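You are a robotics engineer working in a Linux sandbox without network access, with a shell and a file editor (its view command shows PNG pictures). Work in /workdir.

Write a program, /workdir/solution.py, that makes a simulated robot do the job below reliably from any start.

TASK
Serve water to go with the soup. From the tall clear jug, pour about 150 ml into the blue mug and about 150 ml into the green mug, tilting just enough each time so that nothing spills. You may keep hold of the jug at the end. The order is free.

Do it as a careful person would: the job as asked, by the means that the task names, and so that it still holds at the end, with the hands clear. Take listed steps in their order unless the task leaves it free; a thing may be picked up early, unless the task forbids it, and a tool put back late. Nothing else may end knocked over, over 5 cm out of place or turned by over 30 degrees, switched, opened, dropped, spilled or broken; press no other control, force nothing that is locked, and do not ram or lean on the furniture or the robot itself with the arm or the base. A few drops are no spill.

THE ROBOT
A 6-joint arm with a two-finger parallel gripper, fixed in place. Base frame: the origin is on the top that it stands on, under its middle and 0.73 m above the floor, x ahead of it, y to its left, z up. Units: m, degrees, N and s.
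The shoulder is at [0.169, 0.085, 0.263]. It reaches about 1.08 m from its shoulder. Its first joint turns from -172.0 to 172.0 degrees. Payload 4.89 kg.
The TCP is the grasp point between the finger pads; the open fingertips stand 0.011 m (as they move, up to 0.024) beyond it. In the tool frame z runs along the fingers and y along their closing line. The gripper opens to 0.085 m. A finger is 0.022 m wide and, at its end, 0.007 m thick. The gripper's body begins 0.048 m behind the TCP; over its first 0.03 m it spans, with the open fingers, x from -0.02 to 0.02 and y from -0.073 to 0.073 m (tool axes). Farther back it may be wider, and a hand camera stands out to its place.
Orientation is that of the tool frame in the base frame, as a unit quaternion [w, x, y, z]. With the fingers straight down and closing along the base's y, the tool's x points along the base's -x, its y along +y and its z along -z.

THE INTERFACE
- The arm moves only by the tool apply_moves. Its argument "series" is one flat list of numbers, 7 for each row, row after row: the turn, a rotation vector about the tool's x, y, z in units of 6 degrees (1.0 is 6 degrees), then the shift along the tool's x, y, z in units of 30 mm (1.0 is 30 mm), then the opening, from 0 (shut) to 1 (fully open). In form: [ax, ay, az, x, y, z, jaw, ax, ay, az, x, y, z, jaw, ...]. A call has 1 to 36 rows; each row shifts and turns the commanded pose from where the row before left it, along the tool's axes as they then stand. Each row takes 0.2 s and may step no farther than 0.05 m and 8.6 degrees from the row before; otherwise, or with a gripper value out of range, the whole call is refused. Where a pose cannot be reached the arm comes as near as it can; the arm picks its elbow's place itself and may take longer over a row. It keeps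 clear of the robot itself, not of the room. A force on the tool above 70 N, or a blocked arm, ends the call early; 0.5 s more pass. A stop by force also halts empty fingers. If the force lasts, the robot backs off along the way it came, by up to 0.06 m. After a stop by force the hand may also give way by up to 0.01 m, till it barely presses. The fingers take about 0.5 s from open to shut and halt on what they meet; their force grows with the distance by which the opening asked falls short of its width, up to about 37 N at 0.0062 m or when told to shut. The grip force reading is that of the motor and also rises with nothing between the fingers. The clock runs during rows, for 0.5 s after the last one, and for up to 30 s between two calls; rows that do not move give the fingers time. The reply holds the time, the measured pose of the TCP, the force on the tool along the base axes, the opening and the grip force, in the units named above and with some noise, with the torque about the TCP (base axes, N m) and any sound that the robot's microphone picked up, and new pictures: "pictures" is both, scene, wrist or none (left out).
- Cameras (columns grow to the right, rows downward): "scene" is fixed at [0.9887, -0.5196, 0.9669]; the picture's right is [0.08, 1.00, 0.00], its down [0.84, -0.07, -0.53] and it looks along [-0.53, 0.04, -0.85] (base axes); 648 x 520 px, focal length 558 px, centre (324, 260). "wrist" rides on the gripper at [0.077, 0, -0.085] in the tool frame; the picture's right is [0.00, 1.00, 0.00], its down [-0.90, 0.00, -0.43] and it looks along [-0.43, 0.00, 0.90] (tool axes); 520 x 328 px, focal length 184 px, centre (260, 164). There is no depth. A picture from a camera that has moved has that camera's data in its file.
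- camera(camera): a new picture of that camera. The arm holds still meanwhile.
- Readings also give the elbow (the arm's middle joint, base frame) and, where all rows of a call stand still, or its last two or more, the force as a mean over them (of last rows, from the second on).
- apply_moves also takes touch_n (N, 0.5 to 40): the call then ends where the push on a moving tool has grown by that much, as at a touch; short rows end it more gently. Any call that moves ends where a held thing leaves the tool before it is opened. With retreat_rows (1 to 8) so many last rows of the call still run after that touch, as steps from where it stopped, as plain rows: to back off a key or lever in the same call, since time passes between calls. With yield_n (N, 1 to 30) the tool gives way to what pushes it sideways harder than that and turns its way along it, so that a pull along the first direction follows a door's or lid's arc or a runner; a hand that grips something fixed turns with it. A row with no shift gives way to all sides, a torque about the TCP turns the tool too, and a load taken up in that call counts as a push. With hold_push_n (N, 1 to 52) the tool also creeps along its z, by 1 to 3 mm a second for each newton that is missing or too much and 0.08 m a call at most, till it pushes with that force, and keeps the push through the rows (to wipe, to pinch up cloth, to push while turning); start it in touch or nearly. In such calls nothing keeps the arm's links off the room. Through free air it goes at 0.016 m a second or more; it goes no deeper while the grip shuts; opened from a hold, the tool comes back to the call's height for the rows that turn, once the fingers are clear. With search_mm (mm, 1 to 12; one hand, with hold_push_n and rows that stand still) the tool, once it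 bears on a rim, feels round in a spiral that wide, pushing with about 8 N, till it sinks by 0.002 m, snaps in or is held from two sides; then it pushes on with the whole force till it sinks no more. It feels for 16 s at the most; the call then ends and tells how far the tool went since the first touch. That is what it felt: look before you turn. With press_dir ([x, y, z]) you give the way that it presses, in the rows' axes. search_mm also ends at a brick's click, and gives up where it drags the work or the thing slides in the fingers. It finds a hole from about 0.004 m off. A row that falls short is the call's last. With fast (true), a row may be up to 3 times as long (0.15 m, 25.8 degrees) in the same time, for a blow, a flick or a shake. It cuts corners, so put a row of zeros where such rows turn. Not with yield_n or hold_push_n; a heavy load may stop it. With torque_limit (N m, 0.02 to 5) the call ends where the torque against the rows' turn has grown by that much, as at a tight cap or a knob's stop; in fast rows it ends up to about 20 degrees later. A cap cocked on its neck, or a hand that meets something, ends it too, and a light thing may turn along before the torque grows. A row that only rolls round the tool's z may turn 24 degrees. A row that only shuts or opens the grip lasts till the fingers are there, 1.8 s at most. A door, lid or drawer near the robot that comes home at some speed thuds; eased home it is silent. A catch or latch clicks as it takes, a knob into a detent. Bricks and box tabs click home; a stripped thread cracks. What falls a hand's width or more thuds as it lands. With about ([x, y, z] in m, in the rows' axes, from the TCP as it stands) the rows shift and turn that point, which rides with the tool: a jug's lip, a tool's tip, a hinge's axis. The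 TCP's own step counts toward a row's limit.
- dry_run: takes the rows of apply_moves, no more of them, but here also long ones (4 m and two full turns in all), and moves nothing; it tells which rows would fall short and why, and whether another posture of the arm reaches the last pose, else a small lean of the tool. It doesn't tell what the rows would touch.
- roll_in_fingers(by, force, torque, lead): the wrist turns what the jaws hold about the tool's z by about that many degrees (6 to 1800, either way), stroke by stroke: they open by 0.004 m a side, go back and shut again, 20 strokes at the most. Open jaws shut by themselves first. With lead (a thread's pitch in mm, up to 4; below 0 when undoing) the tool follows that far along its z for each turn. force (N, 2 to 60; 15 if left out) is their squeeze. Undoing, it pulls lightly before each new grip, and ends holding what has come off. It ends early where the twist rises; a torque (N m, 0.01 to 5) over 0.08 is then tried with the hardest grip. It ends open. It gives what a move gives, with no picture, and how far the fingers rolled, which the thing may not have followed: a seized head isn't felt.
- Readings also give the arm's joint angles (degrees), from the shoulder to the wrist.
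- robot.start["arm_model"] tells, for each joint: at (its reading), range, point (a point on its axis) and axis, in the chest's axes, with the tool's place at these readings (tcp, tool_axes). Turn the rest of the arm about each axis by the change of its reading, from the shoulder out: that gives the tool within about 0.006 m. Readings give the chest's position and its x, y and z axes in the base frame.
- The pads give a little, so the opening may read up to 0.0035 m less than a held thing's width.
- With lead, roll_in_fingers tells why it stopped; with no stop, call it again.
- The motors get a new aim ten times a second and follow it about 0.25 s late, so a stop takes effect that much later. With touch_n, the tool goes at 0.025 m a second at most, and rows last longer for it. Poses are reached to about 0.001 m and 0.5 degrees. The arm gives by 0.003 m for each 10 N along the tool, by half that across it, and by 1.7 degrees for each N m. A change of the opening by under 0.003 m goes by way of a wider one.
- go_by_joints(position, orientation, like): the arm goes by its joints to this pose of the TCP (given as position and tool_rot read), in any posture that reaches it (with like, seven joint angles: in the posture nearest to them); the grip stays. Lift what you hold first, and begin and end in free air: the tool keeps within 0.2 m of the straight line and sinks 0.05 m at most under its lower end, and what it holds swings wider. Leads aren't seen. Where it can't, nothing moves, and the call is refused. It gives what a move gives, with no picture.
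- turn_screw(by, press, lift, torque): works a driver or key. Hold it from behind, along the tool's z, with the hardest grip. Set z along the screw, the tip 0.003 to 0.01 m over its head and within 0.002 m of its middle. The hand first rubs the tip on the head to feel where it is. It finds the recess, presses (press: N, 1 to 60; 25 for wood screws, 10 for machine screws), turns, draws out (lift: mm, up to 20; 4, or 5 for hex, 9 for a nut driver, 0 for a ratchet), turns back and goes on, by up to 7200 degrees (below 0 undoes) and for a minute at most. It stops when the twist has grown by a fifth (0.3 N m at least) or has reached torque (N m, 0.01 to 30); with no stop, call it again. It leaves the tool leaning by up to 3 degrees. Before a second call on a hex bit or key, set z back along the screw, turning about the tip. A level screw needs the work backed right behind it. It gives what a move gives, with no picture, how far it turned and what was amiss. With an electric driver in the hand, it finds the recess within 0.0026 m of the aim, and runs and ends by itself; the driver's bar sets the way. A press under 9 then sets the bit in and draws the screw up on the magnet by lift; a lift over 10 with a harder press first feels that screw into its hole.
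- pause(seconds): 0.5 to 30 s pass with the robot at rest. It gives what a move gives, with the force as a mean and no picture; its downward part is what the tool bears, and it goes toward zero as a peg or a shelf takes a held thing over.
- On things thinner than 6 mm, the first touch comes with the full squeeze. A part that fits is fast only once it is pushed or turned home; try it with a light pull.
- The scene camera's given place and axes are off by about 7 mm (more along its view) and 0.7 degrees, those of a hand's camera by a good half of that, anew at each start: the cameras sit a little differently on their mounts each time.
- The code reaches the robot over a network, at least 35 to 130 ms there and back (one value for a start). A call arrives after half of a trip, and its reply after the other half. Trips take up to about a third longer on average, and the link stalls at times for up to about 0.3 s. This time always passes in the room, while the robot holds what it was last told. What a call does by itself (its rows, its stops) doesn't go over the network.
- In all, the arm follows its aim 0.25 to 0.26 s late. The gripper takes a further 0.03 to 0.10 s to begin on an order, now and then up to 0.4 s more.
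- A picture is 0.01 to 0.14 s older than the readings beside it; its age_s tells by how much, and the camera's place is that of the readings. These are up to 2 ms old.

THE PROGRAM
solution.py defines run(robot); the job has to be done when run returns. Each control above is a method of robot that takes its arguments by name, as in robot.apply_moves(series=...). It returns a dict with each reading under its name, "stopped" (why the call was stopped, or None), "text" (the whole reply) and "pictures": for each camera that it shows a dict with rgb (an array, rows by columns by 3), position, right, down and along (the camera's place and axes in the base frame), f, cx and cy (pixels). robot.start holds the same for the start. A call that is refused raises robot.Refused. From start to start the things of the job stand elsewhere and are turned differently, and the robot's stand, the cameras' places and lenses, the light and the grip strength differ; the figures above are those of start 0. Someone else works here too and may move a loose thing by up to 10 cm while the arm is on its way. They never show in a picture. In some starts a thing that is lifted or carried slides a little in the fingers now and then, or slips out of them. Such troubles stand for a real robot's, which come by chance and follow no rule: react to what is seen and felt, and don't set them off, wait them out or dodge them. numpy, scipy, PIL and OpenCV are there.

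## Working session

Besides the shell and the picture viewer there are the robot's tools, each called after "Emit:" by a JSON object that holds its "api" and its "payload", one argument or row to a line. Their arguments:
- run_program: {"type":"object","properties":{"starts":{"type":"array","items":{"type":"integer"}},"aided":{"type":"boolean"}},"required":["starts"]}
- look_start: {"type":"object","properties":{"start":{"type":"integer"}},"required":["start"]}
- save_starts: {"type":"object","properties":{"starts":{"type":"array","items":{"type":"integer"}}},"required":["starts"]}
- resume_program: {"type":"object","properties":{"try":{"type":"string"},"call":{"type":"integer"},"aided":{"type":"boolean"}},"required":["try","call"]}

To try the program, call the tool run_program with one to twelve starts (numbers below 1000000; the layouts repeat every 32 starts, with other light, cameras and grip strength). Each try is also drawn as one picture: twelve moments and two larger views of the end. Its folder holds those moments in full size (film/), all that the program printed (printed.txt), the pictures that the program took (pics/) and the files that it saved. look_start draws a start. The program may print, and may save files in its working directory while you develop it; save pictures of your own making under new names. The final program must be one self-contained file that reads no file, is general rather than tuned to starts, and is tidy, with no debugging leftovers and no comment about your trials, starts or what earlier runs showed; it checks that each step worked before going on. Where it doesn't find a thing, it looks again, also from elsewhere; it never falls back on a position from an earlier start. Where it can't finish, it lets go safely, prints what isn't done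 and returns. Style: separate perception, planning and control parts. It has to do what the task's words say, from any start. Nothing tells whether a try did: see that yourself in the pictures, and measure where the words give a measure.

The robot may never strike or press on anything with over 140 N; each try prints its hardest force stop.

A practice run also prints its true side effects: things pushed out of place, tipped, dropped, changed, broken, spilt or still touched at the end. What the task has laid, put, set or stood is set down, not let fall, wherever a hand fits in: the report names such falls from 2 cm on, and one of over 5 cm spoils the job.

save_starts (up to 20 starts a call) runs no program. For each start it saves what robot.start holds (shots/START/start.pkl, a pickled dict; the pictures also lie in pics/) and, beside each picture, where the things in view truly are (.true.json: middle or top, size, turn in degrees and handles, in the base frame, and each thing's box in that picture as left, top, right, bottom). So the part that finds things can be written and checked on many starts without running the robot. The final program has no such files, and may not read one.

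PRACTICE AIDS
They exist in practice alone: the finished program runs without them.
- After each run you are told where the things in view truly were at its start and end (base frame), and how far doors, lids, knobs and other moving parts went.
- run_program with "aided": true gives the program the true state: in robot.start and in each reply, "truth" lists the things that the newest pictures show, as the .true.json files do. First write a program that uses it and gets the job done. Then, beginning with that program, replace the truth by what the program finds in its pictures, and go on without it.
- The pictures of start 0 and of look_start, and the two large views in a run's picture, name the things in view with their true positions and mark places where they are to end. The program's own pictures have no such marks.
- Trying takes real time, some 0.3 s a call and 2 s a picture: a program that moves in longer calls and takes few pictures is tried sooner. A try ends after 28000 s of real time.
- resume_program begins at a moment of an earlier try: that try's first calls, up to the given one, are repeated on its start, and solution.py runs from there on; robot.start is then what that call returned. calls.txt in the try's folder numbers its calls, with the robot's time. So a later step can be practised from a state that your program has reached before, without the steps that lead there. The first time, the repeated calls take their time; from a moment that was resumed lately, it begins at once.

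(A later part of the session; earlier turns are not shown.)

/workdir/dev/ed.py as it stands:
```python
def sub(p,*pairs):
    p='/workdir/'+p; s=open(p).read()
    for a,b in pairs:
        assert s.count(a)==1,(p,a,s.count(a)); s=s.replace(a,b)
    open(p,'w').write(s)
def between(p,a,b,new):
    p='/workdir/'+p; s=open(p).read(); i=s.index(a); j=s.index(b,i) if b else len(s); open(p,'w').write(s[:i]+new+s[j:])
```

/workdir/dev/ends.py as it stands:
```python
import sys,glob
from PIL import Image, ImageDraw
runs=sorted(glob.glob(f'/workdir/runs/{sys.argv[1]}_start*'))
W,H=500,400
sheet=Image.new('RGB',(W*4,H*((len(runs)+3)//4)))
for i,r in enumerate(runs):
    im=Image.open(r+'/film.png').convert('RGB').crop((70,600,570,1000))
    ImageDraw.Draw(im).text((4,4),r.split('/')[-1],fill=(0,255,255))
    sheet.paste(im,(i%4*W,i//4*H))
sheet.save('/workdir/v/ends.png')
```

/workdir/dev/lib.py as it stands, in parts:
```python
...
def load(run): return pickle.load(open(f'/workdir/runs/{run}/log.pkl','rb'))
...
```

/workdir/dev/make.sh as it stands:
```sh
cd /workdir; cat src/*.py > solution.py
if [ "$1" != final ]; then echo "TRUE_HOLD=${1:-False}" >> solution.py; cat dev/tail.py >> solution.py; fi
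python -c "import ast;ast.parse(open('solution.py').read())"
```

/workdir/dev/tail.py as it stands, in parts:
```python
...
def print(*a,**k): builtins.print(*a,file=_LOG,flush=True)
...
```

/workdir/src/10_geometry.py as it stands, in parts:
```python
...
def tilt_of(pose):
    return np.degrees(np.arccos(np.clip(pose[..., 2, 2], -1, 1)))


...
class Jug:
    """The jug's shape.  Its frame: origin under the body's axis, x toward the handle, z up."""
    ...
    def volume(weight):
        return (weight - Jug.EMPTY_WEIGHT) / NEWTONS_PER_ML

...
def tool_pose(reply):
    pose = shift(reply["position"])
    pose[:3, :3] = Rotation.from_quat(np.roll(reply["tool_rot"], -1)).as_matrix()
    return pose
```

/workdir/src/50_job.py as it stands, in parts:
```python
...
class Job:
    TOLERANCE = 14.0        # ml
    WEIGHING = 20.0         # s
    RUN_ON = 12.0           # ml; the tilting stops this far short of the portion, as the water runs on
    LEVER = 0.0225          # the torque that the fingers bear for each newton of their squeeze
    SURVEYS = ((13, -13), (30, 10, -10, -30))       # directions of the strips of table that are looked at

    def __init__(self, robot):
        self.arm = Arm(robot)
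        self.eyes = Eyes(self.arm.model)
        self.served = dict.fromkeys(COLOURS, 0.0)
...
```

Emit:
{"api": "run_program", "payload": {
  "starts": [2051,2084,2117,2150,2185,2218,2254,2289,2323,2356,2392,2425]
}}

```text
start 2051: the program ran to its end; ended at 468 s after 127 calls; force stops 0; side effects: none; picture: runs/024_start2051/film.png
truly, at the start (base frame, m): water jug middle [0.663, -0.657, 0.105], turned 27.0 degrees; mug middle [0.421, -0.558, 0.048], turned -135.0 degrees; mug middle [0.21, -0.256, 0.048], turned 102.0 degrees
truly, at the end (base frame, m): water jug middle [0.402, -0.369, 0.105], turned 15.0 degrees; mug middle [0.421, -0.558, 0.048], turned -135.0 degrees; mug middle [0.21, -0.256, 0.048], turned 102.0 degrees
The blue mug has had 144 ml.
The green mug has had 153 ml.

start 2084: the program ran to its end; ended at 470 s after 140 calls; force stops 0; side effects: none; picture: runs/024_start2084/film.png
truly, at the start (base frame, m): water jug middle [0.504, -0.706, 0.105], turned 46.0 degrees; mug middle [0.583, -0.502, 0.048], turned -40.0 degrees; mug middle [0.362, -0.411, 0.048], turned 137.0 degrees; marrow piece middle [0.069, -0.612, 0.094], turned 135.0 degrees; marrow piece middle [0.023, -0.599, 0.093], turned 135.0 degrees; marrow piece middle [0.014, -0.582, 0.094], turned 135.0 degrees; tomato piece middle [0.041, -0.627, 0.091], turned 135.0 degrees; green pepper piece middle [0.069, -0.657, 0.094], turned 135.0 degrees; tomato piece middle [0.045, -0.658, 0.095], turned 135.0 degrees; tomato piece middle [-0.006, -0.629, 0.092], turned 135.0 degrees; marrow piece middle [-0.003, -0.654, 0.095], turned 135.0 degrees; pumpkin piece middle [-0.023, -0.606, 0.092], turned 135.0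 degrees; marrow piece middle [0.09, -0.673, 0.093], turned 135.0 degrees; onion piece middle [-0.029, -0.638, 0.093], turned 135.0 degrees; cabbage piece middle [-0.023, -0.66, 0.095], turned 135.0 degrees; tomato piece middle [0.014, -0.682, 0.09], turned 135.0 degrees
truly, at the end (base frame, m): water jug middle [0.693, -0.65, 0.105], turned 31.0 degrees; mug middle [0.583, -0.502, 0.048], turned -40.0 degrees; mug middle [0.362, -0.411, 0.048], turned 137.0 degrees
The blue mug has had 161 ml.
The green mug has had 156 ml.

start 2117: the program ran to its end; ended at 553 s after 159 calls; force stops 0; side effects: none; picture: runs/024_start2117/film.png
truly, at the start (base frame, m): water jug middle [0.719, -0.636, 0.105], turned 121.0 degrees; mug middle [0.414, -0.479, 0.048], turned -31.0 degrees; mug middle [0.24, -0.159, 0.048], turned -130.0 degrees
truly, at the end (base frame, m): water jug middle [0.476, -0.613, 0.105], turned 2.0 degrees; mug middle [0.414, -0.479, 0.048], turned -31.0 degrees; mug middle [0.24, -0.159, 0.048], turned -130.0 degrees; tumbler middle [0.424, -0.778, 0.046], turned 135.0 degrees; tumbler middle [0.544, -0.827, 0.046], turned 135.0 degrees
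The blue mug has had 160 ml.
The green mug has had 141 ml.

start 2150: the program ran to its end; ended at 425 s after 121 calls; force stops 0; side effects: none; picture: runs/024_start2150/film.png
truly, at the start (base frame, m): water jug middle [0.649, -0.765, 0.105], turned 11.0 degrees; mug middle [0.377, -0.291, 0.048], turned -176.0 degrees; mug middle [0.219, -0.361, 0.048], turned -96.0 degrees
truly, at the end (base frame, m): water jug middle [0.413, -0.42, 0.105], turned -180.0 degrees; mug middle [0.377, -0.291, 0.048], turned -176.0 degrees; mug middle [0.219, -0.361, 0.048], turned -96.0 degrees; soup spoon middle [0.175, -0.592, 0.038], turned 132.0 degrees; soup bowl middle [0.195, -0.61, 0.028], turned 135.0 degrees; bread slice middle [0.091, -0.541, 0.03]; bread slice middle [0.067, -0.508, 0.039]; bread plate middle [0.085, -0.503, 0.019], turned 135.0 degrees
The blue mug has had 159 ml.
The green mug has had 142 ml.

start 2185: the program ran to its end; ended at 536 s after 155 calls; force stops 0; side effects: none; picture: runs/024_start2185/film.png
truly, at the start (base frame, m): water jug middle [0.69, -0.636, 0.105], turned -15.0 degrees; mug middle [0.411, -0.47, 0.048], turned -29.0 degrees; mug middle [0.31, -0.298, 0.048], turned -157.0 degrees
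truly, at the end (base frame, m): water jug middle [0.603, -0.487, 0.105], turned 51.0 degrees; mug middle [0.411, -0.47, 0.048], turned -29.0 degrees; mug middle [0.31, -0.298, 0.048], turned -157.0 degrees
The blue mug has had 159 ml.
The green mug has had 154 ml.

start 2218: the program ran to its end; ended at 656 s after 211 calls; force stops 0; side effects: none; picture: runs/024_start2218/film.png
truly, at the start (base frame, m): water jug middle [0.615, -0.587, 0.105], turned -163.0 degrees; mug middle [0.473, -0.447, 0.048], turned 95.0 degrees; mug middle [0.28, -0.131, 0.048], turned 49.0 degrees
truly, at the end (base frame, m): water jug middle [0.364, -0.251, 0.105], turned 41.0 degrees; mug middle [0.473, -0.447, 0.048], turned 95.0 degrees; mug middle [0.28, -0.131, 0.048], turned 49.0 degrees
Starting again, as the jug is swinging back in the fingers.
The blue mug has had 154 ml.
The green mug has had 151 ml.

start 2254: the program ran to its end; ended at 747 s after 190 calls; force stops 0; side effects: none; picture: runs/024_start2254/film.png
truly, at the start (base frame, m): water jug middle [0.615, -0.704, 0.105], turned -43.0 degrees; mug middle [0.532, -0.449, 0.048], turned -150.0 degrees; mug middle [0.344, -0.454, 0.048], turned -164.0 degrees; marrow piece middle [0.052, -0.594, 0.094], turned 135.0 degrees; marrow piece middle [0.014, -0.582, 0.094], turned 135.0 degrees; marrow piece middle [0.069, -0.612, 0.094], turned 135.0 degrees; marrow piece middle [0.023, -0.599, 0.093], turned 135.0 degrees; tomato piece middle [0.041, -0.627, 0.091], turned 135.0 degrees; marrow piece middle [0.085, -0.65, 0.094], turned 135.0 degrees; marrow piece middle [-0.035, -0.589, 0.095], turned 135.0 degrees; pumpkin piece middle [-0.023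, -0.606, 0.092], turned 135.0 degrees; green pepper piece middle [0.069, -0.657, 0.094], turned 135.0 degrees; bread slice middle [0.103, -0.543, 0.039]; tomato piece middle [-0.006, -0.629, 0.092], turned 135.0 degrees; tomato piece middle [0.045, -0.658, 0.095], turned 135.0 degrees; marrow piece middle [0.09, -0.673, 0.093], turned 135.0 degrees
truly, at the end (base frame, m): water jug middle [0.644, -0.608, 0.105], turned 17.0 degrees; mug middle [0.532, -0.449, 0.048], turned -150.0 degrees; mug middle [0.344, -0.454, 0.048], turned -164.0 degrees
The blue mug has had 159 ml.
The green mug has had 171 ml.

start 2289: the program ran to its end; ended at 472 s after 144 calls; force stops 0; side effects: none; picture: runs/024_start2289/film.png
truly, at the start (base frame, m): water jug middle [0.73, -0.757, 0.105], turned -113.0 degrees; mug middle [0.672, -0.513, 0.048], turned -151.0 degrees; mug middle [0.391, -0.308, 0.048], turned -31.0 degrees
truly, at the end (base frame, m): water jug middle [0.493, -0.49, 0.105], turned -135.0 degrees; mug middle [0.672, -0.513, 0.048], turned -151.0 degrees; mug middle [0.391, -0.308, 0.048], turned -31.0 degrees; soup bowl middle [0.23, -0.575, 0.028], turned 135.0 degrees; soup spoon middle [0.21, -0.557, 0.038], turned 132.0 degrees; bread slice middle [0.126, -0.505, 0.03]
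The blue mug has had 157 ml.
The green mug has had 153 ml.

start 2323: the program ran to its end; ended at 500 s after 148 calls; force stops 0; side effects: none; picture: runs/024_start2323/film.png
truly, at the start (base frame, m): water jug middle [0.675, -0.574, 0.105], turned 3.0 degrees; mug middle [0.504, -0.459, 0.048], turned 148.0 degrees; mug middle [0.298, -0.328, 0.048], turned -168.0 degrees; marrow piece middle [0.082, -0.558, 0.094], turned 135.0 degrees; marrow piece middle [0.085, -0.579, 0.094], turned 135.0 degrees; marrow piece middle [0.069, -0.541, 0.094], turned 135.0 degrees; marrow piece middle [0.09, -0.602, 0.093], turned 135.0 degrees; green pepper piece middle [0.069, -0.586, 0.094], turned 135.0 degrees; marrow piece middle [0.052, -0.524, 0.094], turned 135.0 degrees; tomato piece middle [0.045, -0.587, 0.095], turned 135.0 degrees; tomato piece middle [0.041, -0.556, 0.091], turned 135.0 degrees; marrow piece middle [0.068, -0.633, 0.092], turned 135.0 degrees; marrow piece middle [0.023, -0.529, 0.093], turned 135.0 degrees; marrow piece middle [0.014, -0.511, 0.094], turned 135.0 degrees; onion piece middle [0.038, -0.638, 0.093], turned 135.0 degrees; marrow piece middle [0.048, -0.661, 0.095], turned 135.0 degrees
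truly, at the end (base frame, m): water jug middle [0.646, -0.564, 0.105], turned 31.0 degrees; mug middle [0.504, -0.459, 0.048], turned 148.0 degrees; mug middle [0.298, -0.328, 0.048], turned -168.0 degrees
The blue mug has had 157 ml.
The green mug has had 140 ml.

start 2356: the program ran to its end; ended at 486 s after 149 calls; force stops 0; side effects: none; picture: runs/024_start2356/film.png
truly, at the start (base frame, m): water jug middle [0.441, -0.624, 0.105], turned 143.0 degrees; mug middle [0.601, -0.448, 0.048], turned 125.0 degrees; mug middle [0.311, -0.255, 0.048], turned 160.0 degrees
truly, at the end (base frame, m): water jug middle [0.596, -0.618, 0.105], turned -164.0 degrees; mug middle [0.601, -0.448, 0.048], turned 125.0 degrees; mug middle [0.311, -0.255, 0.048], turned 160.0 degrees; tumbler middle [0.46, -0.813, 0.046], turned 135.0 degrees; soup bowl middle [0.23, -0.575, 0.028], turned 135.0 degrees; tumbler middle [0.58, -0.863, 0.046], turned 135.0 degrees
The blue mug has had 156 ml.
The green mug has had 151 ml.

start 2392: the program ran to its end; ended at 500 s after 149 calls; force stops 0; side effects: none; picture: runs/024_start2392/film.png
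truly, at the start (base frame, m): water jug middle [0.507, -0.508, 0.105], turned 110.0 degrees; mug middle [0.427, -0.322, 0.048], turned 124.0 degrees; mug middle [0.172, -0.29, 0.048], turned -140.0 degrees; marrow piece middle [0.014, -0.582, 0.094], turned 135.0 degrees; marrow piece middle [0.023, -0.599, 0.093], turned 135.0 degrees; marrow piece middle [0.069, -0.612, 0.094], turned 135.0 degrees; pumpkin piece middle [-0.023, -0.606, 0.092], turned 135.0 degrees; bottle cap middle [-0.146, -0.627, 0.143], turned 131.0 degrees; tomato piece middle [0.041, -0.627, 0.091], turned 135.0 degrees; tomato piece middle [-0.006, -0.629, 0.092], turned 135.0 degrees; onion piece middle [-0.029, -0.638, 0.093], turned 135.0 degrees; marrow piece middle [-0.003, -0.654, 0.095], turned 135.0 degrees; tomato piece middle [0.045, -0.658, 0.095], turned 135.0 degrees; marrow piece middle [0.085, -0.65, 0.094], turned 135.0 degrees; green pepper piece middle [0.069, -0.657, 0.094], turned 135.0 degrees; cabbage piece middle [-0.023, -0.66, 0.095], turned 135.0 degrees
truly, at the end (base frame, m): water jug middle [0.32, -0.396, 0.105], turned 14.0 degrees; mug middle [0.427, -0.322, 0.048], turned 124.0 degrees; soup spoon middle [0.21, -0.627, 0.038], turned 132.0 degrees
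The blue mug has had 163 ml.
The green mug has had 155 ml.

start 2425: the program ran to its end; ended at 508 s after 157 calls; force stops 0; side effects: none; picture: runs/024_start2425/film.png
truly, at the start (base frame, m): water jug middle [0.633, -0.509, 0.105], turned -132.0 degrees; mug middle [0.349, -0.344, 0.048], turned -99.0 degrees; mug middle [0.189, -0.286, 0.048], turned -31.0 degrees
truly, at the end (base frame, m): water jug middle [0.528, -0.445, 0.105], turned -45.0 degrees; mug middle [0.349, -0.344, 0.048], turned -99.0 degrees; mug middle [0.189, -0.286, 0.048], turned -31.0 degrees
The blue mug has had 163 ml.
The green mug has had 150 ml.
```

```bash
cd /workdir; python dev/ends.py 024; sed -n 40,195p runs/024_start2254/calls.txt | cut -c1-150; ls runs/024_start2254/pics | tail -5; cat runs/024_start2254/pics/$(ls runs/024_start2254/pics | grep json | tail -1)
```

```text
40 86.3 s apply_moves
41 88.8 s apply_moves
42 91.2 s apply_moves
43 93.6 s apply_moves
44 95.3 s apply_moves
45 96.4 s pause
46 98.0 s apply_moves
47 99.1 s pause
48 100.2 s apply_moves
49 101.3 s pause
50 102.7 s apply_moves
51 104.2 s apply_moves
52 106.7 s apply_moves
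53 110.3 s apply_moves
54 111.6 s go_by_joints
55 112.6 s apply_moves
56 116.8 s go_by_joints
57 117.9 s apply_moves
58 118.9 s apply_moves
59 124.5 s go_by_joints
60 126.8 s apply_moves
61 128.0 s apply_moves
62 136.0 s apply_moves
63 137.0 s apply_moves
64 140.1 s apply_moves
65 141.2 s apply_moves
66 143.0 s apply_moves
67 146.8 s apply_moves
68 150.7 s apply_moves
69 155.1 s apply_moves
70 156.7 s pause
71 157.8 s apply_moves
72 166.4 s apply_moves
73 187.1 s pause
74 188.1 s apply_moves
75 195.2 s apply_moves
76 196.3 s apply_moves
77 201.7 s apply_moves
78 204.7 s apply_moves
79 209.2 s apply_moves
80 212.2 s apply_moves
81 216.2 s apply_moves
82 219.3 s apply_moves
83 223.1 s apply_moves
84 226.1 s apply_moves
85 230.0 s apply_moves
86 233.1 s apply_moves
87 237.9 s apply_moves
88 240.9 s apply_moves
89 244.8 s apply_moves
90 247.8 s apply_moves
91 250.8 s apply_moves
92 258.4 s apply_moves
93 266.1 s apply_moves
94 286.7 s pause
95 287.7 s apply_moves
96 294.3 s apply_moves
97 314.9 s pause
98 316.0 s apply_moves
99 323.1 s apply_moves
100 324.1 s apply_moves
101 328.3 s apply_moves
102 331.3 s apply_moves
103 335.0 s apply_moves
104 338.1 s apply_moves
105 341.7 s apply_moves
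106 344.7 s apply_moves
107 348.7 s apply_moves
108 351.7 s apply_moves
109 355.7 s apply_moves
110 358.8 s apply_moves
111 362.5 s apply_moves
112 365.5 s apply_moves
113 369.2 s apply_moves
114 372.2 s apply_moves
115 375.6 s apply_moves
116 383.2 s apply_moves
117 386.2 s apply_moves
118 393.9 s apply_moves
119 403.0 s apply_moves
120 423.6 s pause
121 424.6 s apply_moves
122 427.7 s apply_moves
123 448.4 s pause
124 449.4 s apply_moves
125 457.4 s apply_moves
126 458.4 s apply_moves
127 462.9 s apply_moves
128 470.5 s apply_moves
129 473.2 s apply_moves
130 480.8 s apply_moves
131 483.4 s apply_moves
132 491.1 s apply_moves
133 493.8 s apply_moves
134 501.5 s apply_moves
135 504.5 s apply_moves
136 512.1 s apply_moves
137 515.4 s apply_moves
138 523.1 s apply_moves
139 526.0 s apply_moves
140 533.7 s apply_moves
141 536.5 s apply_moves
142 544.1 s apply_moves
143 547.5 s apply_moves
144 555.1 s apply_moves
145 558.2 s apply_moves
146 565.8 s apply_moves
147 569.7 s apply_moves
148 577.3 s apply_moves
149 580.8 s apply_moves
150 588.4 s apply_moves
151 592.8 s apply_moves
152 600.4 s apply_moves
153 603.8 s apply_moves
154 611.4 s apply_moves
155 615.0 s apply_moves
156 622.7 s apply_moves
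157 625.7 s apply_moves
158 633.3 s apply_moves
159 636.5 s apply_moves
160 644.1 s apply_moves
161 647.1 s apply_moves
162 654.7 s apply_moves
163 664.4 s apply_moves
164 685.0 s pause
165 686.0 s apply_moves
166 689.0 s apply_moves
167 698.5 s apply_moves
168 699.6 s apply_moves
169 705.8 s apply_moves
170 706.8 s apply_moves
171 711.1 s apply_moves
172 714.9 s apply_moves
173 716.9 s apply_moves
174 718.1 s pause
175 720.1 s apply_moves
176 721.2 s pause
177 723.2 s apply_moves
178 724.4 s pause
179 726.4 s apply_moves
180 727.5 s pause
181 729.6 s apply_moves
182 730.7 s pause
183 732.7 s apply_moves
184 733.8 s pause
185 734.9 s apply_moves
186 736.0 s pause
187 737.4 s apply_moves
188 738.9 s apply_moves
189 741.6 s apply_moves
190 746.6 s apply_moves
195_wrist.png
197_scene.json
197_scene.png
197_wrist.json
197_wrist.png
{"position": [0.5422, -0.5421, 0.3023], "right": [-0.7356, -0.2129, -0.6431], "down": [0.4502, 0.5557, -0.6989], "along": [0.5062, -0.8036, -0.313], "f": 183.9, "cx": 260.0, "cy": 164.0, "age_s": 0.033}
```

View /workdir/v/ends.png

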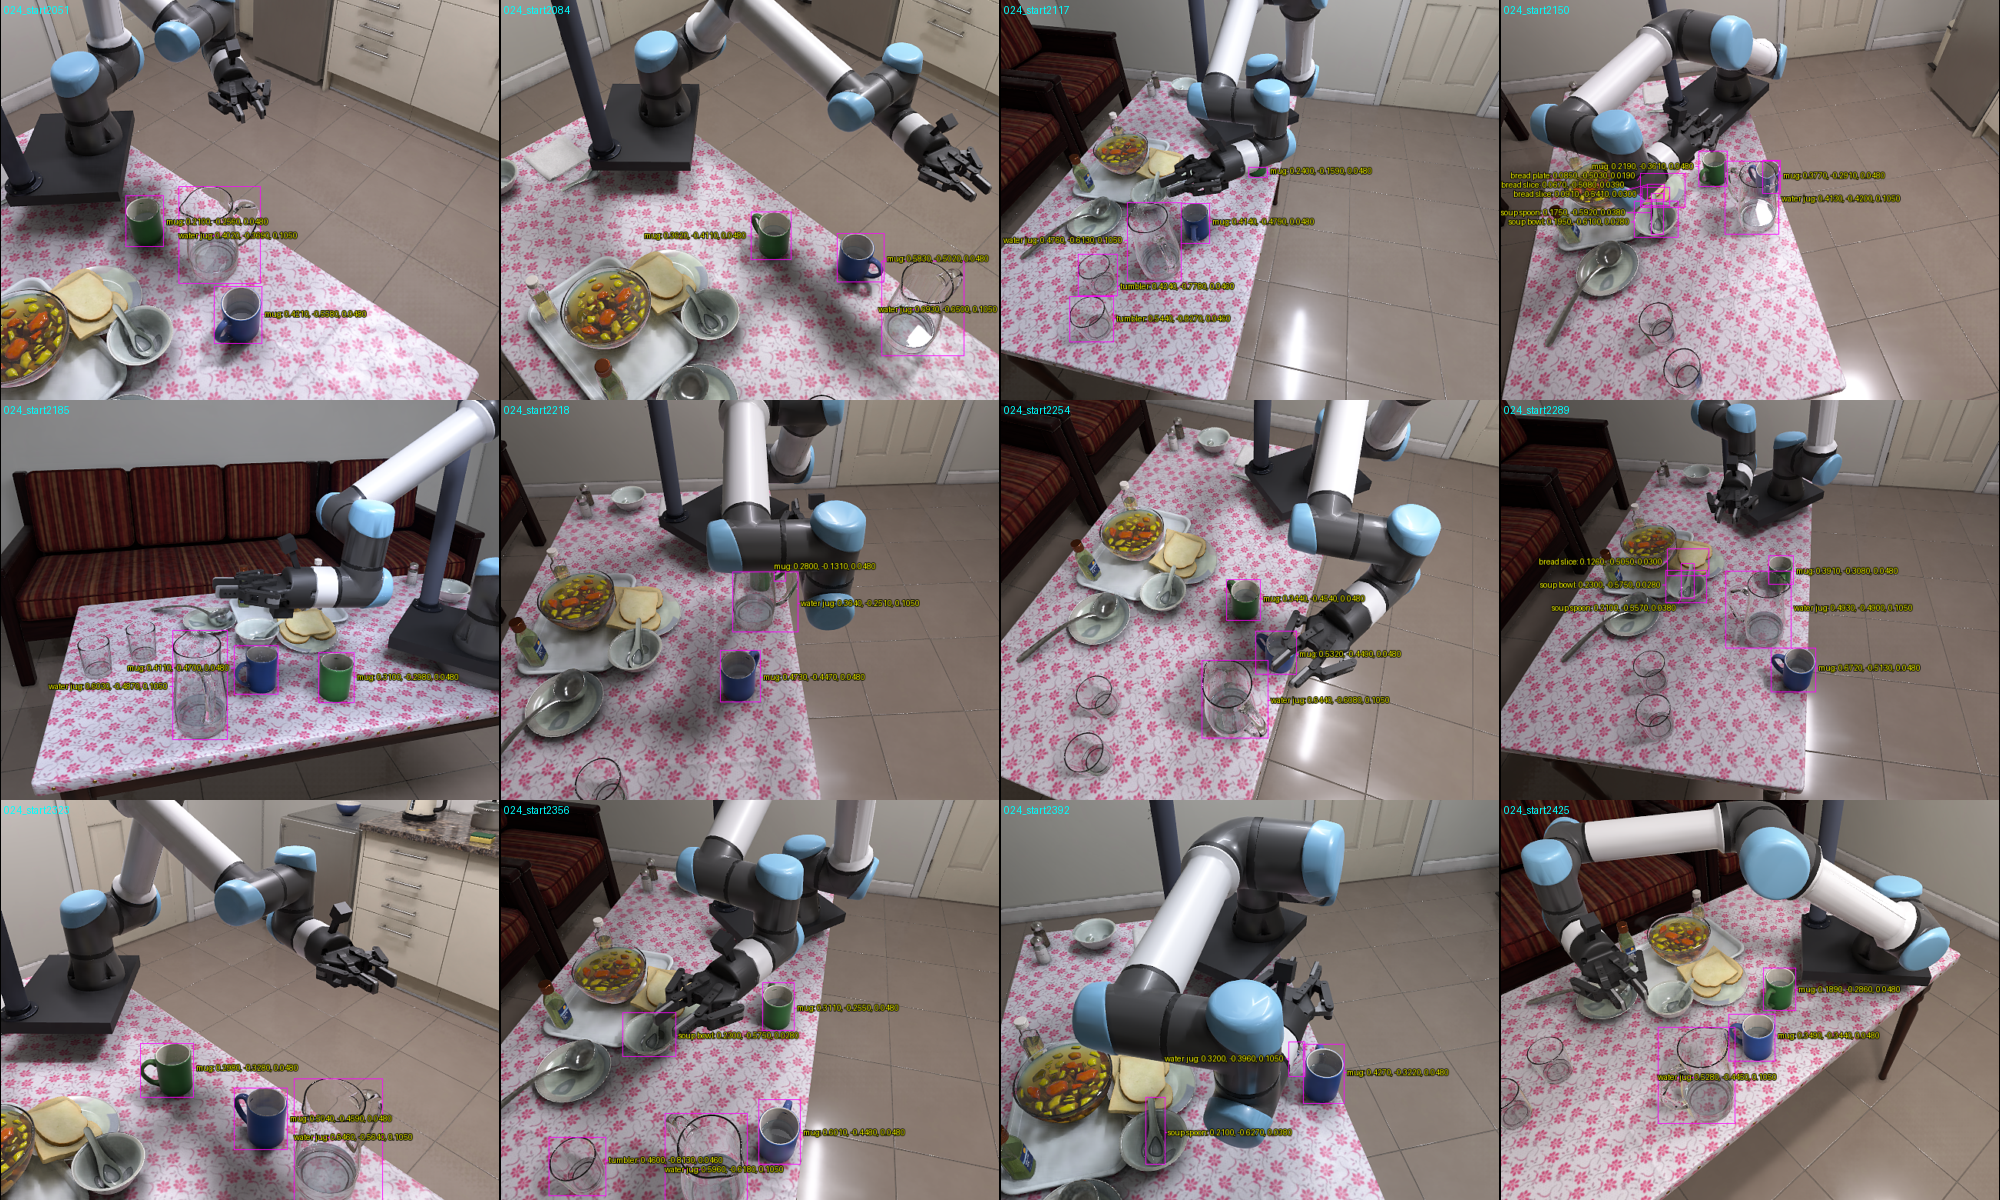

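```bash
cd /workdir; export OMP_NUM_THREADS=1; cat > /tmp/w1.py <<'E'
exec(open('/workdir/dev/lib.py').read())
np.set_printoptions(precision=3,suppress=True,linewidth=200)
runs=sorted(os.path.basename(os.path.dirname(f)) for f in glob.glob('/workdir/runs/023*/log.pkl'))
first=True
for run in runs:
    L=load(run); print('==',run); line=''
    for i,r in enumerate(L):
        if not i or not r['aloft'] or 'mean force' not in r: continue
        if first and r['call']=='pause': print(r['text']); first=False
        sec=r['args']['seconds'] if r['call']=='pause' else len(r['args']['series'])/7*0.2
        jug=tool_pose(r)@np.linalg.inv(r['hold']); v=Jug.volume(-r['mean force'][2])
        if sec>10: line+=' [W %.0f]'%v
        elif sec>2 and tilt_of(jug)>55: line+=' %.1f:%.0f%s'%(tilt_of(jug),v,'*' if sec>5 else '')
    print(line)
E
python /tmp/w1.py
```

```text
== 023_start1003
time: 194.7
position: [0.8527, -0.6446, 0.3346]
tool_rot: [0.028, 0.487, -0.512, 0.707]
contact_force: [-0.4, 1.3, -14.3]
mean force: [-0.09, 0.25, -14.17]
wrist_torque: [0.29, -0.21, 0.01]
finger_gap: 0.0149
finger_force: 36.9
joint angles: [-46.0, 63.6, 0.0, 29.1, 2.8, -92.7, 44.2]
elbow: [0.3294, -0.2663, 0.4542]
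chest position: [0.0001, -0.0002, 0.2629]
chest axes: [[1.0, 0.0, -0.0004], [0.0, 1.0, 0.0003], [0.0004, -0.0003, 1.0]]
 [W 598] 66.5:585 67.9:572 69.2:585 70.7:561 71.9:514 73.0:462* 73.4:445* [W 448] [W 443] 71.1:436 72.6:445 74.0:440 75.1:425 76.4:383 77.9:366 78.9:327 79.4:287* [W 292]
== 023_start1036
 [W 597] 66.7:607 67.8:615 69.3:607 70.6:585 71.9:543 71.9:492 72.8:464* 72.8:446* [W 450] [W 450] 70.8:449 72.1:453 73.2:446 74.7:457 76.1:410 77.1:377 78.4:332 78.9:318* 79.6:310* [W 301]
== 023_start1101
 [W 596] 66.9:595 68.5:602 70.0:598 71.2:582 72.5:542 73.7:474 74.3:462* 74.7:455* [W 455] [W 448] 71.0:453 72.4:446 73.6:465 74.9:443 75.8:452 77.4:422 78.8:363 79.8:336* 80.3:313* [W 314]
== 023_start1138
 [W 595] 66.7:603 66.6:602 68.2:580 69.2:583 70.8:559 72.2:530 73.4:481 74.0:439* [W 442] [W 442] 71.2:432 72.2:451 73.8:456 75.1:433 76.4:404 77.6:368 78.9:321 79.4:312* 79.6:293* [W 290]
== 023_start1207
 [W 590] 66.9:585 67.8:603 67.1:585 68.4:587 69.7:570 71.4:524 72.6:491 73.5:441* [W 429] [W 434] 71.0:446 72.5:430 73.8:444 75.0:418 76.3:380 77.8:353 78.7:309 79.3:288* [W 286]
== 023_start1244
 [W 601] 66.3:600 67.9:590 69.1:586 70.4:569 71.4:531 73.0:513 73.6:462* [W 450] [W 456] 70.8:448 72.4:448 73.2:448 75.0:441 76.1:399 77.1:390 78.4:347 79.4:318* 79.4:292* [W 291]
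== 023_start1309
 [W 598] 66.8:625 68.1:590 69.6:596 66.8:596 68.0:600 69.4:590 70.8:548 72.0:531 73.3:489 74.1:448* [W 441] [W 445] 71.2:460 72.7:445 73.8:439 75.3:427 76.3:382 77.9:355 78.8:324* 78.4:310* 78.7:303* [W 298]
== 023_start1346
 [W 606] 66.2:611 67.7:595 68.8:587 70.2:600 71.4:567 72.7:525 73.7:489* 72.5:465* [W 462] [W 464] 70.5:457 74.1:455 75.5:461 76.6:458 78.0:434 77.0:448 72.1:418 73.1:427 74.5:442 [W 430] [W 426] 71.7:433 71.6:424 73.2:445 71.3:437 72.5:427 73.9:423 74.9:391 76.2:379 77.6:369* 73.4:375* 74.4:364* [W 371] [W 366] [W 368] 73.6:366* 74.5:374* 75.4:362* 73.7:372* 74.8:369* 76.0:371* 76.8:361* 77.5:356* 78.3:351* 73.7:364* 74.7:365* 75.9:367* 76.6:349* 77.0:340* 77.5:313* [W 325]
== 023_start1415
 [W 597] 66.4:593 66.6:602 68.2:588 69.2:590 70.4:564 71.8:510 72.8:473* 73.2:454* [W 451] [W 442] 70.8:466 72.4:445 73.5:440 75.0:425 76.4:409 77.7:368 78.3:334 79.1:318* 79.7:309* 79.9:295* [W 285]
== 023_start1452
 [W 589] 66.8:591 72.0:604 68.8:593 69.9:574 75.0:549 76.1:503 72.9:457* 73.4:451* [W 437] [W 438] 71.2:448 72.5:459 73.9:434 73.9:432 75.2:414 76.6:412 77.8:381 80.6:363 78.1:354 77.2:344* 78.0:336* 78.9:334* 79.8:304* 79.8:292* [W 301]
== 023_start1517
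 [W 596] [W 601] [W 598] 66.6:608 67.7:610 69.4:593 70.2:571 71.9:516 72.8:489* 73.6:455* [W 452] [W 453] 70.6:440 71.3:459 72.4:455 73.8:442 75.1:428 76.3:383 77.7:344 78.4:321* 78.7:298* [W 296]
== 023_start1554
 [W 603] 66.5:583 67.7:601 68.8:598 70.3:567 71.5:531 72.7:509 73.7:463* [W 443] [W 456] 70.8:458 72.1:448 73.5:464 74.6:437 76.1:422 77.1:388 78.6:338 79.2:313* 79.2:295* [W 294]
```

```bash
cd /workdir; cat > /tmp/e5.py <<'E'
import sys; sys.path.insert(0,'/workdir/dev')
from ed import sub
sub('src/50_job.py',('    TOLERANCE = 14.0        # ml\n','    TOLERANCE = 18.0        # ml; a mug that lacks less would be overfilled by the smallest top-up\n'))
E
python /tmp/e5.py; bash dev/make.sh final; python -c "import solution"; rm -rf __pycache__; diff /tmp/final_v2.py solution.py; cp solution.py /tmp/final_v3.py; md5sum solution.py
```

```text
1386c1386
<     TOLERANCE = 14.0        # ml
---
>     TOLERANCE = 18.0        # ml; a mug that lacks less would be overfilled by the smallest top-up
4e23868d231b5988bc77bb59c2733ca1  solution.py
```

Emit:
{"api": "run_program", "payload": {
  "starts": [3034,3070,3103,3138,3184,3221,3255,3291,3324,3357,3392,3425]
}}

```text
start 3034: the program ran to its end; ended at 467 s after 145 calls; force stops 0; side effects: none; picture: runs/025_start3034/film.png
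truly, at the start (base frame, m): water jug middle [0.616, -0.728, 0.105], turned 63.0 degrees; mug middle [0.451, -0.515, 0.048], turned 152.0 degrees; mug middle [0.392, -0.327, 0.048], turned 61.0 degrees
truly, at the end (base frame, m): water jug middle [0.613, -0.588, 0.105], turned 31.0 degrees; mug middle [0.451, -0.515, 0.048], turned 152.0 degrees; mug middle [0.392, -0.327, 0.048], turned 61.0 degrees
The blue mug has had 165 ml.
The green mug has had 159 ml.

start 3070: the program ran to its end; ended at 486 s after 145 calls; force stops 0; side effects: none; picture: runs/025_start3070/film.png
truly, at the start (base frame, m): water jug middle [0.704, -0.749, 0.105], turned -129.0 degrees; mug middle [0.475, -0.666, 0.048], turned -142.0 degrees; mug middle [0.209, -0.305, 0.048], turned 156.0 degrees
truly, at the end (base frame, m): water jug middle [0.442, -0.34, 0.105], turned 15.0 degrees; mug middle [0.475, -0.666, 0.048], turned -142.0 degrees; mug middle [0.209, -0.305, 0.048], turned 156.0 degrees
The blue mug has had 155 ml.
The green mug has had 146 ml.

start 3103: the program ran to its end; ended at 500 s after 153 calls; force stops 0; side effects: none; picture: runs/025_start3103/film.png
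truly, at the start (base frame, m): water jug middle [0.665, -0.63, 0.105], turned 90.0 degrees; mug middle [0.462, -0.565, 0.048], turned -22.0 degrees; mug middle [0.34, -0.374, 0.048], turned -134.0 degrees; marrow piece middle [0.069, -0.541, 0.094], turned 135.0 degrees; marrow piece middle [0.014, -0.511, 0.094], turned 135.0 degrees; marrow piece middle [0.023, -0.529, 0.093], turned 135.0 degrees; tomato piece middle [0.041, -0.556, 0.091], turned 135.0 degrees; tomato piece middle [0.045, -0.587, 0.095], turned 135.0 degrees; marrow piece middle [0.09, -0.602, 0.093], turned 135.0 degrees; tomato piece middle [-0.006, -0.558, 0.092], turned 135.0 degrees; marrow piece middle [-0.035, -0.519, 0.095], turned 135.0 degrees; pumpkin piece middle [-0.023, -0.535, 0.092], turned 135.0 degrees; marrow piece middle [-0.003, -0.583, 0.095], turned 135.0 degrees; onion piece middle [-0.029, -0.567, 0.093], turned 135.0 degrees; marrow piece middle [0.068, -0.633, 0.092], turned 135.0 degrees; cabbage piece middle [-0.023, -0.589, 0.095], turned 135.0 degrees
truly, at the end (base frame, m): water jug middle [0.686, -0.556, 0.105], turned 45.0 degrees; mug middle [0.462, -0.565, 0.048], turned -22.0 degrees; mug middle [0.34, -0.374, 0.048], turned -134.0 degrees
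The blue mug has had 156 ml.
The green mug has had 157 ml.

start 3138: the program ran to its end; ended at 1197 s after 417 calls; force stops 0; side effects: none; picture: runs/025_start3138/film.png
truly, at the start (base frame, m): water jug middle [0.641, -0.669, 0.105], turned 50.0 degrees; mug middle [0.311, -0.444, 0.048], turned -54.0 degrees; mug middle [0.18, -0.273, 0.048], turned -25.0 degrees
truly, at the end (base frame, m): water jug middle [0.481, -0.48, 0.105], turned -50.0 degrees; mug middle [0.311, -0.444, 0.048], turned -54.0 degrees; mug middle [0.18, -0.273, 0.048], turned -25.0 degrees
Starting again, as the green mug is not to be seen.
Starting again, as the green mug is not to be seen.
Starting again, as the green mug is not to be seen.
The blue mug has had 156 ml.
The green mug has had 147 ml.

start 3184: the program ran to its end; ended at 624 s after 205 calls; force stops 0; side effects: none; picture: runs/025_start3184/film.png
truly, at the start (base frame, m): water jug middle [0.407, -0.721, 0.105], turned 128.0 degrees; mug middle [0.51, -0.563, 0.048], turned 97.0 degrees; mug middle [0.528, -0.369, 0.048], turned -3.0 degrees; soup spoon middle [0.246, -0.592, 0.038], turned 132.0 degrees; soup bowl middle [0.265, -0.61, 0.028], turned 135.0 degrees; bread slice middle [0.138, -0.508, 0.039]; bread plate middle [0.156, -0.503, 0.019], turned 135.0 degrees; bread slice middle [0.162, -0.541, 0.03]; marrow piece middle [0.105, -0.577, 0.094], turned 135.0 degrees; marrow piece middle [0.117, -0.594, 0.094], turned 135.0 degrees
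truly, at the end (base frame, m): water jug middle [0.723, -0.733, 0.105], turned -119.0 degrees; mug middle [0.51, -0.563, 0.048], turned 97.0 degrees; mug middle [0.528, -0.369, 0.048], turned -3.0 degrees; tumbler middle [0.615, -0.898, 0.046], turned 135.0 degrees; tumbler middle [0.495, -0.849, 0.046], turned 135.0 degrees
The blue mug has had 145 ml.
The green mug has had 155 ml.

start 3221: the program ran to its end; ended at 469 s after 144 calls; force stops 0; side effects: none; picture: runs/025_start3221/film.png
truly, at the start (base frame, m): water jug middle [0.645, -0.569, 0.105], turned -28.0 degrees; mug middle [0.448, -0.483, 0.048], turned -60.0 degrees; mug middle [0.352, -0.281, 0.048], turned 17.0 degrees
truly, at the end (base frame, m): water jug middle [0.645, -0.513, 0.105], turned 34.0 degrees; mug middle [0.448, -0.483, 0.048], turned -60.0 degrees; mug middle [0.352, -0.281, 0.048], turned 17.0 degrees
The blue mug has had 161 ml.
The green mug has had 134 ml.

start 3255: the program ran to its end; ended at 523 s after 153 calls; force stops 0; side effects: none; picture: runs/025_start3255/film.png
truly, at the start (base frame, m): water jug middle [0.432, -0.701, 0.105], turned 139.0 degrees; mug middle [0.542, -0.508, 0.048], turned -92.0 degrees; mug middle [0.423, -0.394, 0.048], turned -124.0 degrees; marrow piece middle [0.069, -0.612, 0.094], turned 135.0 degrees; marrow piece middle [0.014, -0.582, 0.094], turned 135.0 degrees; marrow piece middle [0.023, -0.599, 0.093], turned 135.0 degrees; tomato piece middle [0.041, -0.627, 0.091], turned 135.0 degrees; marrow piece middle [-0.035, -0.589, 0.095], turned 135.0 degrees; green pepper piece middle [0.069, -0.657, 0.094], turned 135.0 degrees; bread slice middle [0.103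, -0.543, 0.039]; pumpkin piece middle [-0.023, -0.606, 0.092], turned 135.0 degrees; tomato piece middle [0.045, -0.658, 0.095], turned 135.0 degrees; tomato piece middle [-0.006, -0.629, 0.092], turned 135.0 degrees; marrow piece middle [0.09, -0.673, 0.093], turned 135.0 degrees; bread slice middle [0.071, -0.528, 0.029]; marrow piece middle [-0.003, -0.654, 0.095], turned 135.0 degrees
truly, at the end (base frame, m): water jug middle [0.659, -0.616, 0.105], turned 31.0 degrees; mug middle [0.542, -0.508, 0.048], turned -92.0 degrees; mug middle [0.423, -0.394, 0.048], turned -124.0 degrees
The blue mug has had 162 ml.
The green mug has had 145 ml.

start 3291: the program ran to its end; ended at 425 s after 121 calls; force stops 0; side effects: none; picture: runs/025_start3291/film.png
truly, at the start (base frame, m): water jug middle [0.704, -0.702, 0.105], turned -154.0 degrees; mug middle [0.457, -0.621, 0.048], turned -104.0 degrees; mug middle [0.359, -0.311, 0.048], turned -25.0 degrees; soup spoon middle [0.246, -0.592, 0.038], turned 132.0 degrees; bread slice middle [0.138, -0.508, 0.039]; soup bowl middle [0.265, -0.61, 0.028], turned 135.0 degrees; bread slice middle [0.162, -0.541, 0.03]; bread plate middle [0.156, -0.503, 0.019], turned 135.0 degrees; tomato piece middle [0.077, -0.592, 0.091], turned 135.0 degrees; marrow piece middle [0.059, -0.564, 0.093], turned 135.0 degrees; bread slice middle [0.106, -0.493, 0.029]; marrow piece middle [0.103, -0.669, 0.092], turned 135.0 degrees; onion piece middle [0.074, -0.673, 0.093], turned 135.0 degrees; tomato piece middle [0.05, -0.647, 0.09], turned 135.0 degrees; glass serving bowl middle [0.046, -0.622, 0.056], turned 135.0 degrees
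truly, at the end (base frame, m): water jug middle [0.488, -0.448, 0.105], turned -119.0 degrees; mug middle [0.457, -0.621, 0.048], turned -104.0 degrees; mug middle [0.359, -0.311, 0.048], turned -25.0 degrees; soup spoon middle [0.246, -0.592, 0.038], turned 132.0 degrees; soup bowl middle [0.265, -0.61, 0.028], turned 135.0 degrees; bread slice middle [0.162, -0.541, 0.03]; bread slice middle [0.138, -0.508, 0.039]; bread plate middle [0.156, -0.503, 0.019], turned 135.0 degrees; marrow piece middle [0.103, -0.669, 0.092], turned 135.0 degrees
The blue mug has had 159 ml.
The green mug has had 151 ml.

start 3324: the program ran to its end; ended at 492 s after 146 calls; force stops 0; side effects: none; picture: runs/025_start3324/film.png
truly, at the start (base frame, m): water jug middle [0.64, -0.494, 0.105], turned -59.0 degrees; mug middle [0.505, -0.638, 0.048], turned 124.0 degrees; mug middle [0.282, -0.239, 0.048], turned 57.0 degrees; marrow piece middle [0.034, -0.506, 0.094], turned 135.0 degrees; green pepper piece middle [0.034, -0.551, 0.094], turned 135.0 degrees; marrow piece middle [0.054, -0.567, 0.093], turned 135.0 degrees; tomato piece middle [0.01, -0.552, 0.095], turned 135.0 degrees; tomato piece middle [0.006, -0.521, 0.091], turned 135.0 degrees; marrow piece middle [-0.012, -0.493, 0.093], turned 135.0 degrees; marrow piece middle [-0.022, -0.475, 0.094], turned 135.0 degrees; marrow piece middle [0.032, -0.598, 0.092], turned 135.0 degrees; onion piece middle [0.003, -0.602, 0.093], turned 135.0 degrees; marrow piece middle [-0.038, -0.548, 0.095], turned 135.0 degrees; tomato piece middle [-0.041, -0.523, 0.092], turned 135.0 degrees; tomato piece middle [-0.021, -0.576, 0.09], turned 135.0 degrees; bottle cap middle [0.006, -0.709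, 0.137], turned 132.0 degrees
truly, at the end (base frame, m): water jug middle [0.409, -0.326, 0.105], turned 27.0 degrees; mug middle [0.461, -0.565, 0.048], turned 123.0 degrees; mug middle [0.282, -0.239, 0.048], turned 57.0 degrees
The blue mug has had 158 ml.
The green mug has had 139 ml.

start 3357: the program ran to its end; ended at 467 s after 142 calls; force stops 0; side effects: none; picture: runs/025_start3357/film.png
truly, at the start (base frame, m): water jug middle [0.58, -0.634, 0.105], turned 27.0 degrees; mug middle [0.568, -0.409, 0.048], turned 40.0 degrees; mug middle [0.396, -0.477, 0.048], turned 86.0 degrees; marrow piece middle [0.069, -0.541, 0.094], turned 135.0 degrees; marrow piece middle [0.082, -0.558, 0.094], turned 135.0 degrees; marrow piece middle [0.052, -0.524, 0.094], turned 135.0 degrees; marrow piece middle [0.085, -0.579, 0.094], turned 135.0 degrees; bread slice middle [0.103, -0.473, 0.039]; green pepper piece middle [0.069, -0.586, 0.094], turned 135.0 degrees; soup spoon middle [0.21, -0.557, 0.038], turned 132.0 degrees; marrow piece middle [0.09, -0.602, 0.093], turned 135.0 degrees; tomato piece middle [0.041, -0.556, 0.091], turned 135.0 degrees; bread slice middle [0.126, -0.505, 0.03]; bread plate middle [0.12, -0.467, 0.019], turned 135.0 degrees; bread slice middle [0.071, -0.457, 0.029]; soup bowl middle [0.23, -0.575, 0.028], turned 135.0 degrees
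truly, at the end (base frame, m): water jug middle [0.38, -0.307, 0.105], turned 18.0 degrees; mug middle [0.568, -0.409, 0.048], turned 40.0 degrees; mug middle [0.396, -0.477, 0.048], turned 86.0 degrees
The blue mug has had 149 ml.
The green mug has had 145 ml.

start 3392: the program ran to its end; ended at 513 s after 150 calls; force stops 0; side effects: none; picture: runs/025_start3392/film.png
truly, at the start (base frame, m): water jug middle [0.694, -0.651, 0.105], turned -30.0 degrees; mug middle [0.441, -0.458, 0.048], turned -83.0 degrees; mug middle [0.361, -0.252, 0.048], turned 61.0 degrees; marrow piece middle [0.069, -0.541, 0.094], turned 135.0 degrees; marrow piece middle [0.085, -0.579, 0.094], turned 135.0 degrees; bread slice middle [0.103, -0.473, 0.039]; green pepper piece middle [0.069, -0.586, 0.094], turned 135.0 degrees; tomato piece middle [0.041, -0.556, 0.091], turned 135.0 degrees; bread slice middle [0.126, -0.505, 0.03]; soup spoon middle [0.21, -0.557, 0.038], turned 132.0 degrees; marrow piece middle [0.09, -0.602, 0.093], turned 135.0 degrees; bread plate middle [0.12, -0.467, 0.019], turned 135.0 degrees; bread slice middle [0.071, -0.457, 0.029]; soup bowl middle [0.23, -0.575, 0.028], turned 135.0 degrees
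truly, at the end (base frame, m): water jug middle [0.624, -0.512, 0.105], turned 45.0 degrees; mug middle [0.441, -0.458, 0.048], turned -83.0 degrees; mug middle [0.361, -0.252, 0.048], turned 61.0 degrees
The blue mug has had 159 ml.
The green mug has had 158 ml.

start 3425: the program ran to its end; ended at 512 s after 159 calls; force stops 0; side effects: none; picture: runs/025_start3425/film.png
truly, at the start (base frame, m): water jug middle [0.729, -0.762, 0.105], turned -119.0 degrees; mug middle [0.564, -0.448, 0.048], turned -24.0 degrees; mug middle [0.406, -0.299, 0.048], turned -68.0 degrees; marrow piece middle [0.121, -0.614, 0.094], turned 135.0 degrees; soup spoon middle [0.246, -0.592, 0.038], turned 132.0 degrees; bread slice middle [0.138, -0.508, 0.039]; bread slice middle [0.162, -0.541, 0.03]; soup bowl middle [0.265, -0.61, 0.028], turned 135.0 degrees; marrow piece middle [0.125, -0.637, 0.093], turned 135.0 degrees; tomato piece middle [0.077, -0.592, 0.091], turned 135.0 degrees; marrow piece middle [0.059, -0.564, 0.093], turned 135.0 degrees; bread plate middle [0.156, -0.503, 0.019], turned 135.0 degrees; bread slice middle [0.106, -0.493, 0.029]; marrow piece middle [0.103, -0.669, 0.092], turned 135.0 degrees; onion piece middle [0.074, -0.673, 0.093], turned 135.0 degrees; tomato piece middle [0.05, -0.647, 0.09], turned 135.0 degrees
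truly, at the end (base frame, m): water jug middle [0.317, -0.168, 0.105], turned 58.0 degrees; mug middle [0.564, -0.448, 0.048], turned -24.0 degrees; mug middle [0.406, -0.299, 0.048], turned -68.0 degrees
The blue mug has had 148 ml.
The green mug has had 151 ml.
```

```bash
cd /workdir; md5sum solution.py /tmp/final_v3.py; python dev/ends.py 025; ls runs/025_start3138/pics | wc -l; ls runs/025_start3138/film runs/025_start3324/film
```

```text
4e23868d231b5988bc77bb59c2733ca1  solution.py
4e23868d231b5988bc77bb59c2733ca1  /tmp/final_v3.py
380
runs/025_start3138/film:
00_0s.png
01_149s.png
02_303s.png
03_504s.png
04_641s.png
05_813s.png
06_885s.png
07_974s.png
08_1044s.png
09_1092s.png
10_1136s.png
11_1197s.png

runs/025_start3324/film:
00_0s.png
01_33s.png
02_75s.png
03_111s.png
04_143s.png
05_209s.png
06_268s.png
07_348s.png
08_375s.png
09_404s.png
10_447s.png
11_492s.png
```

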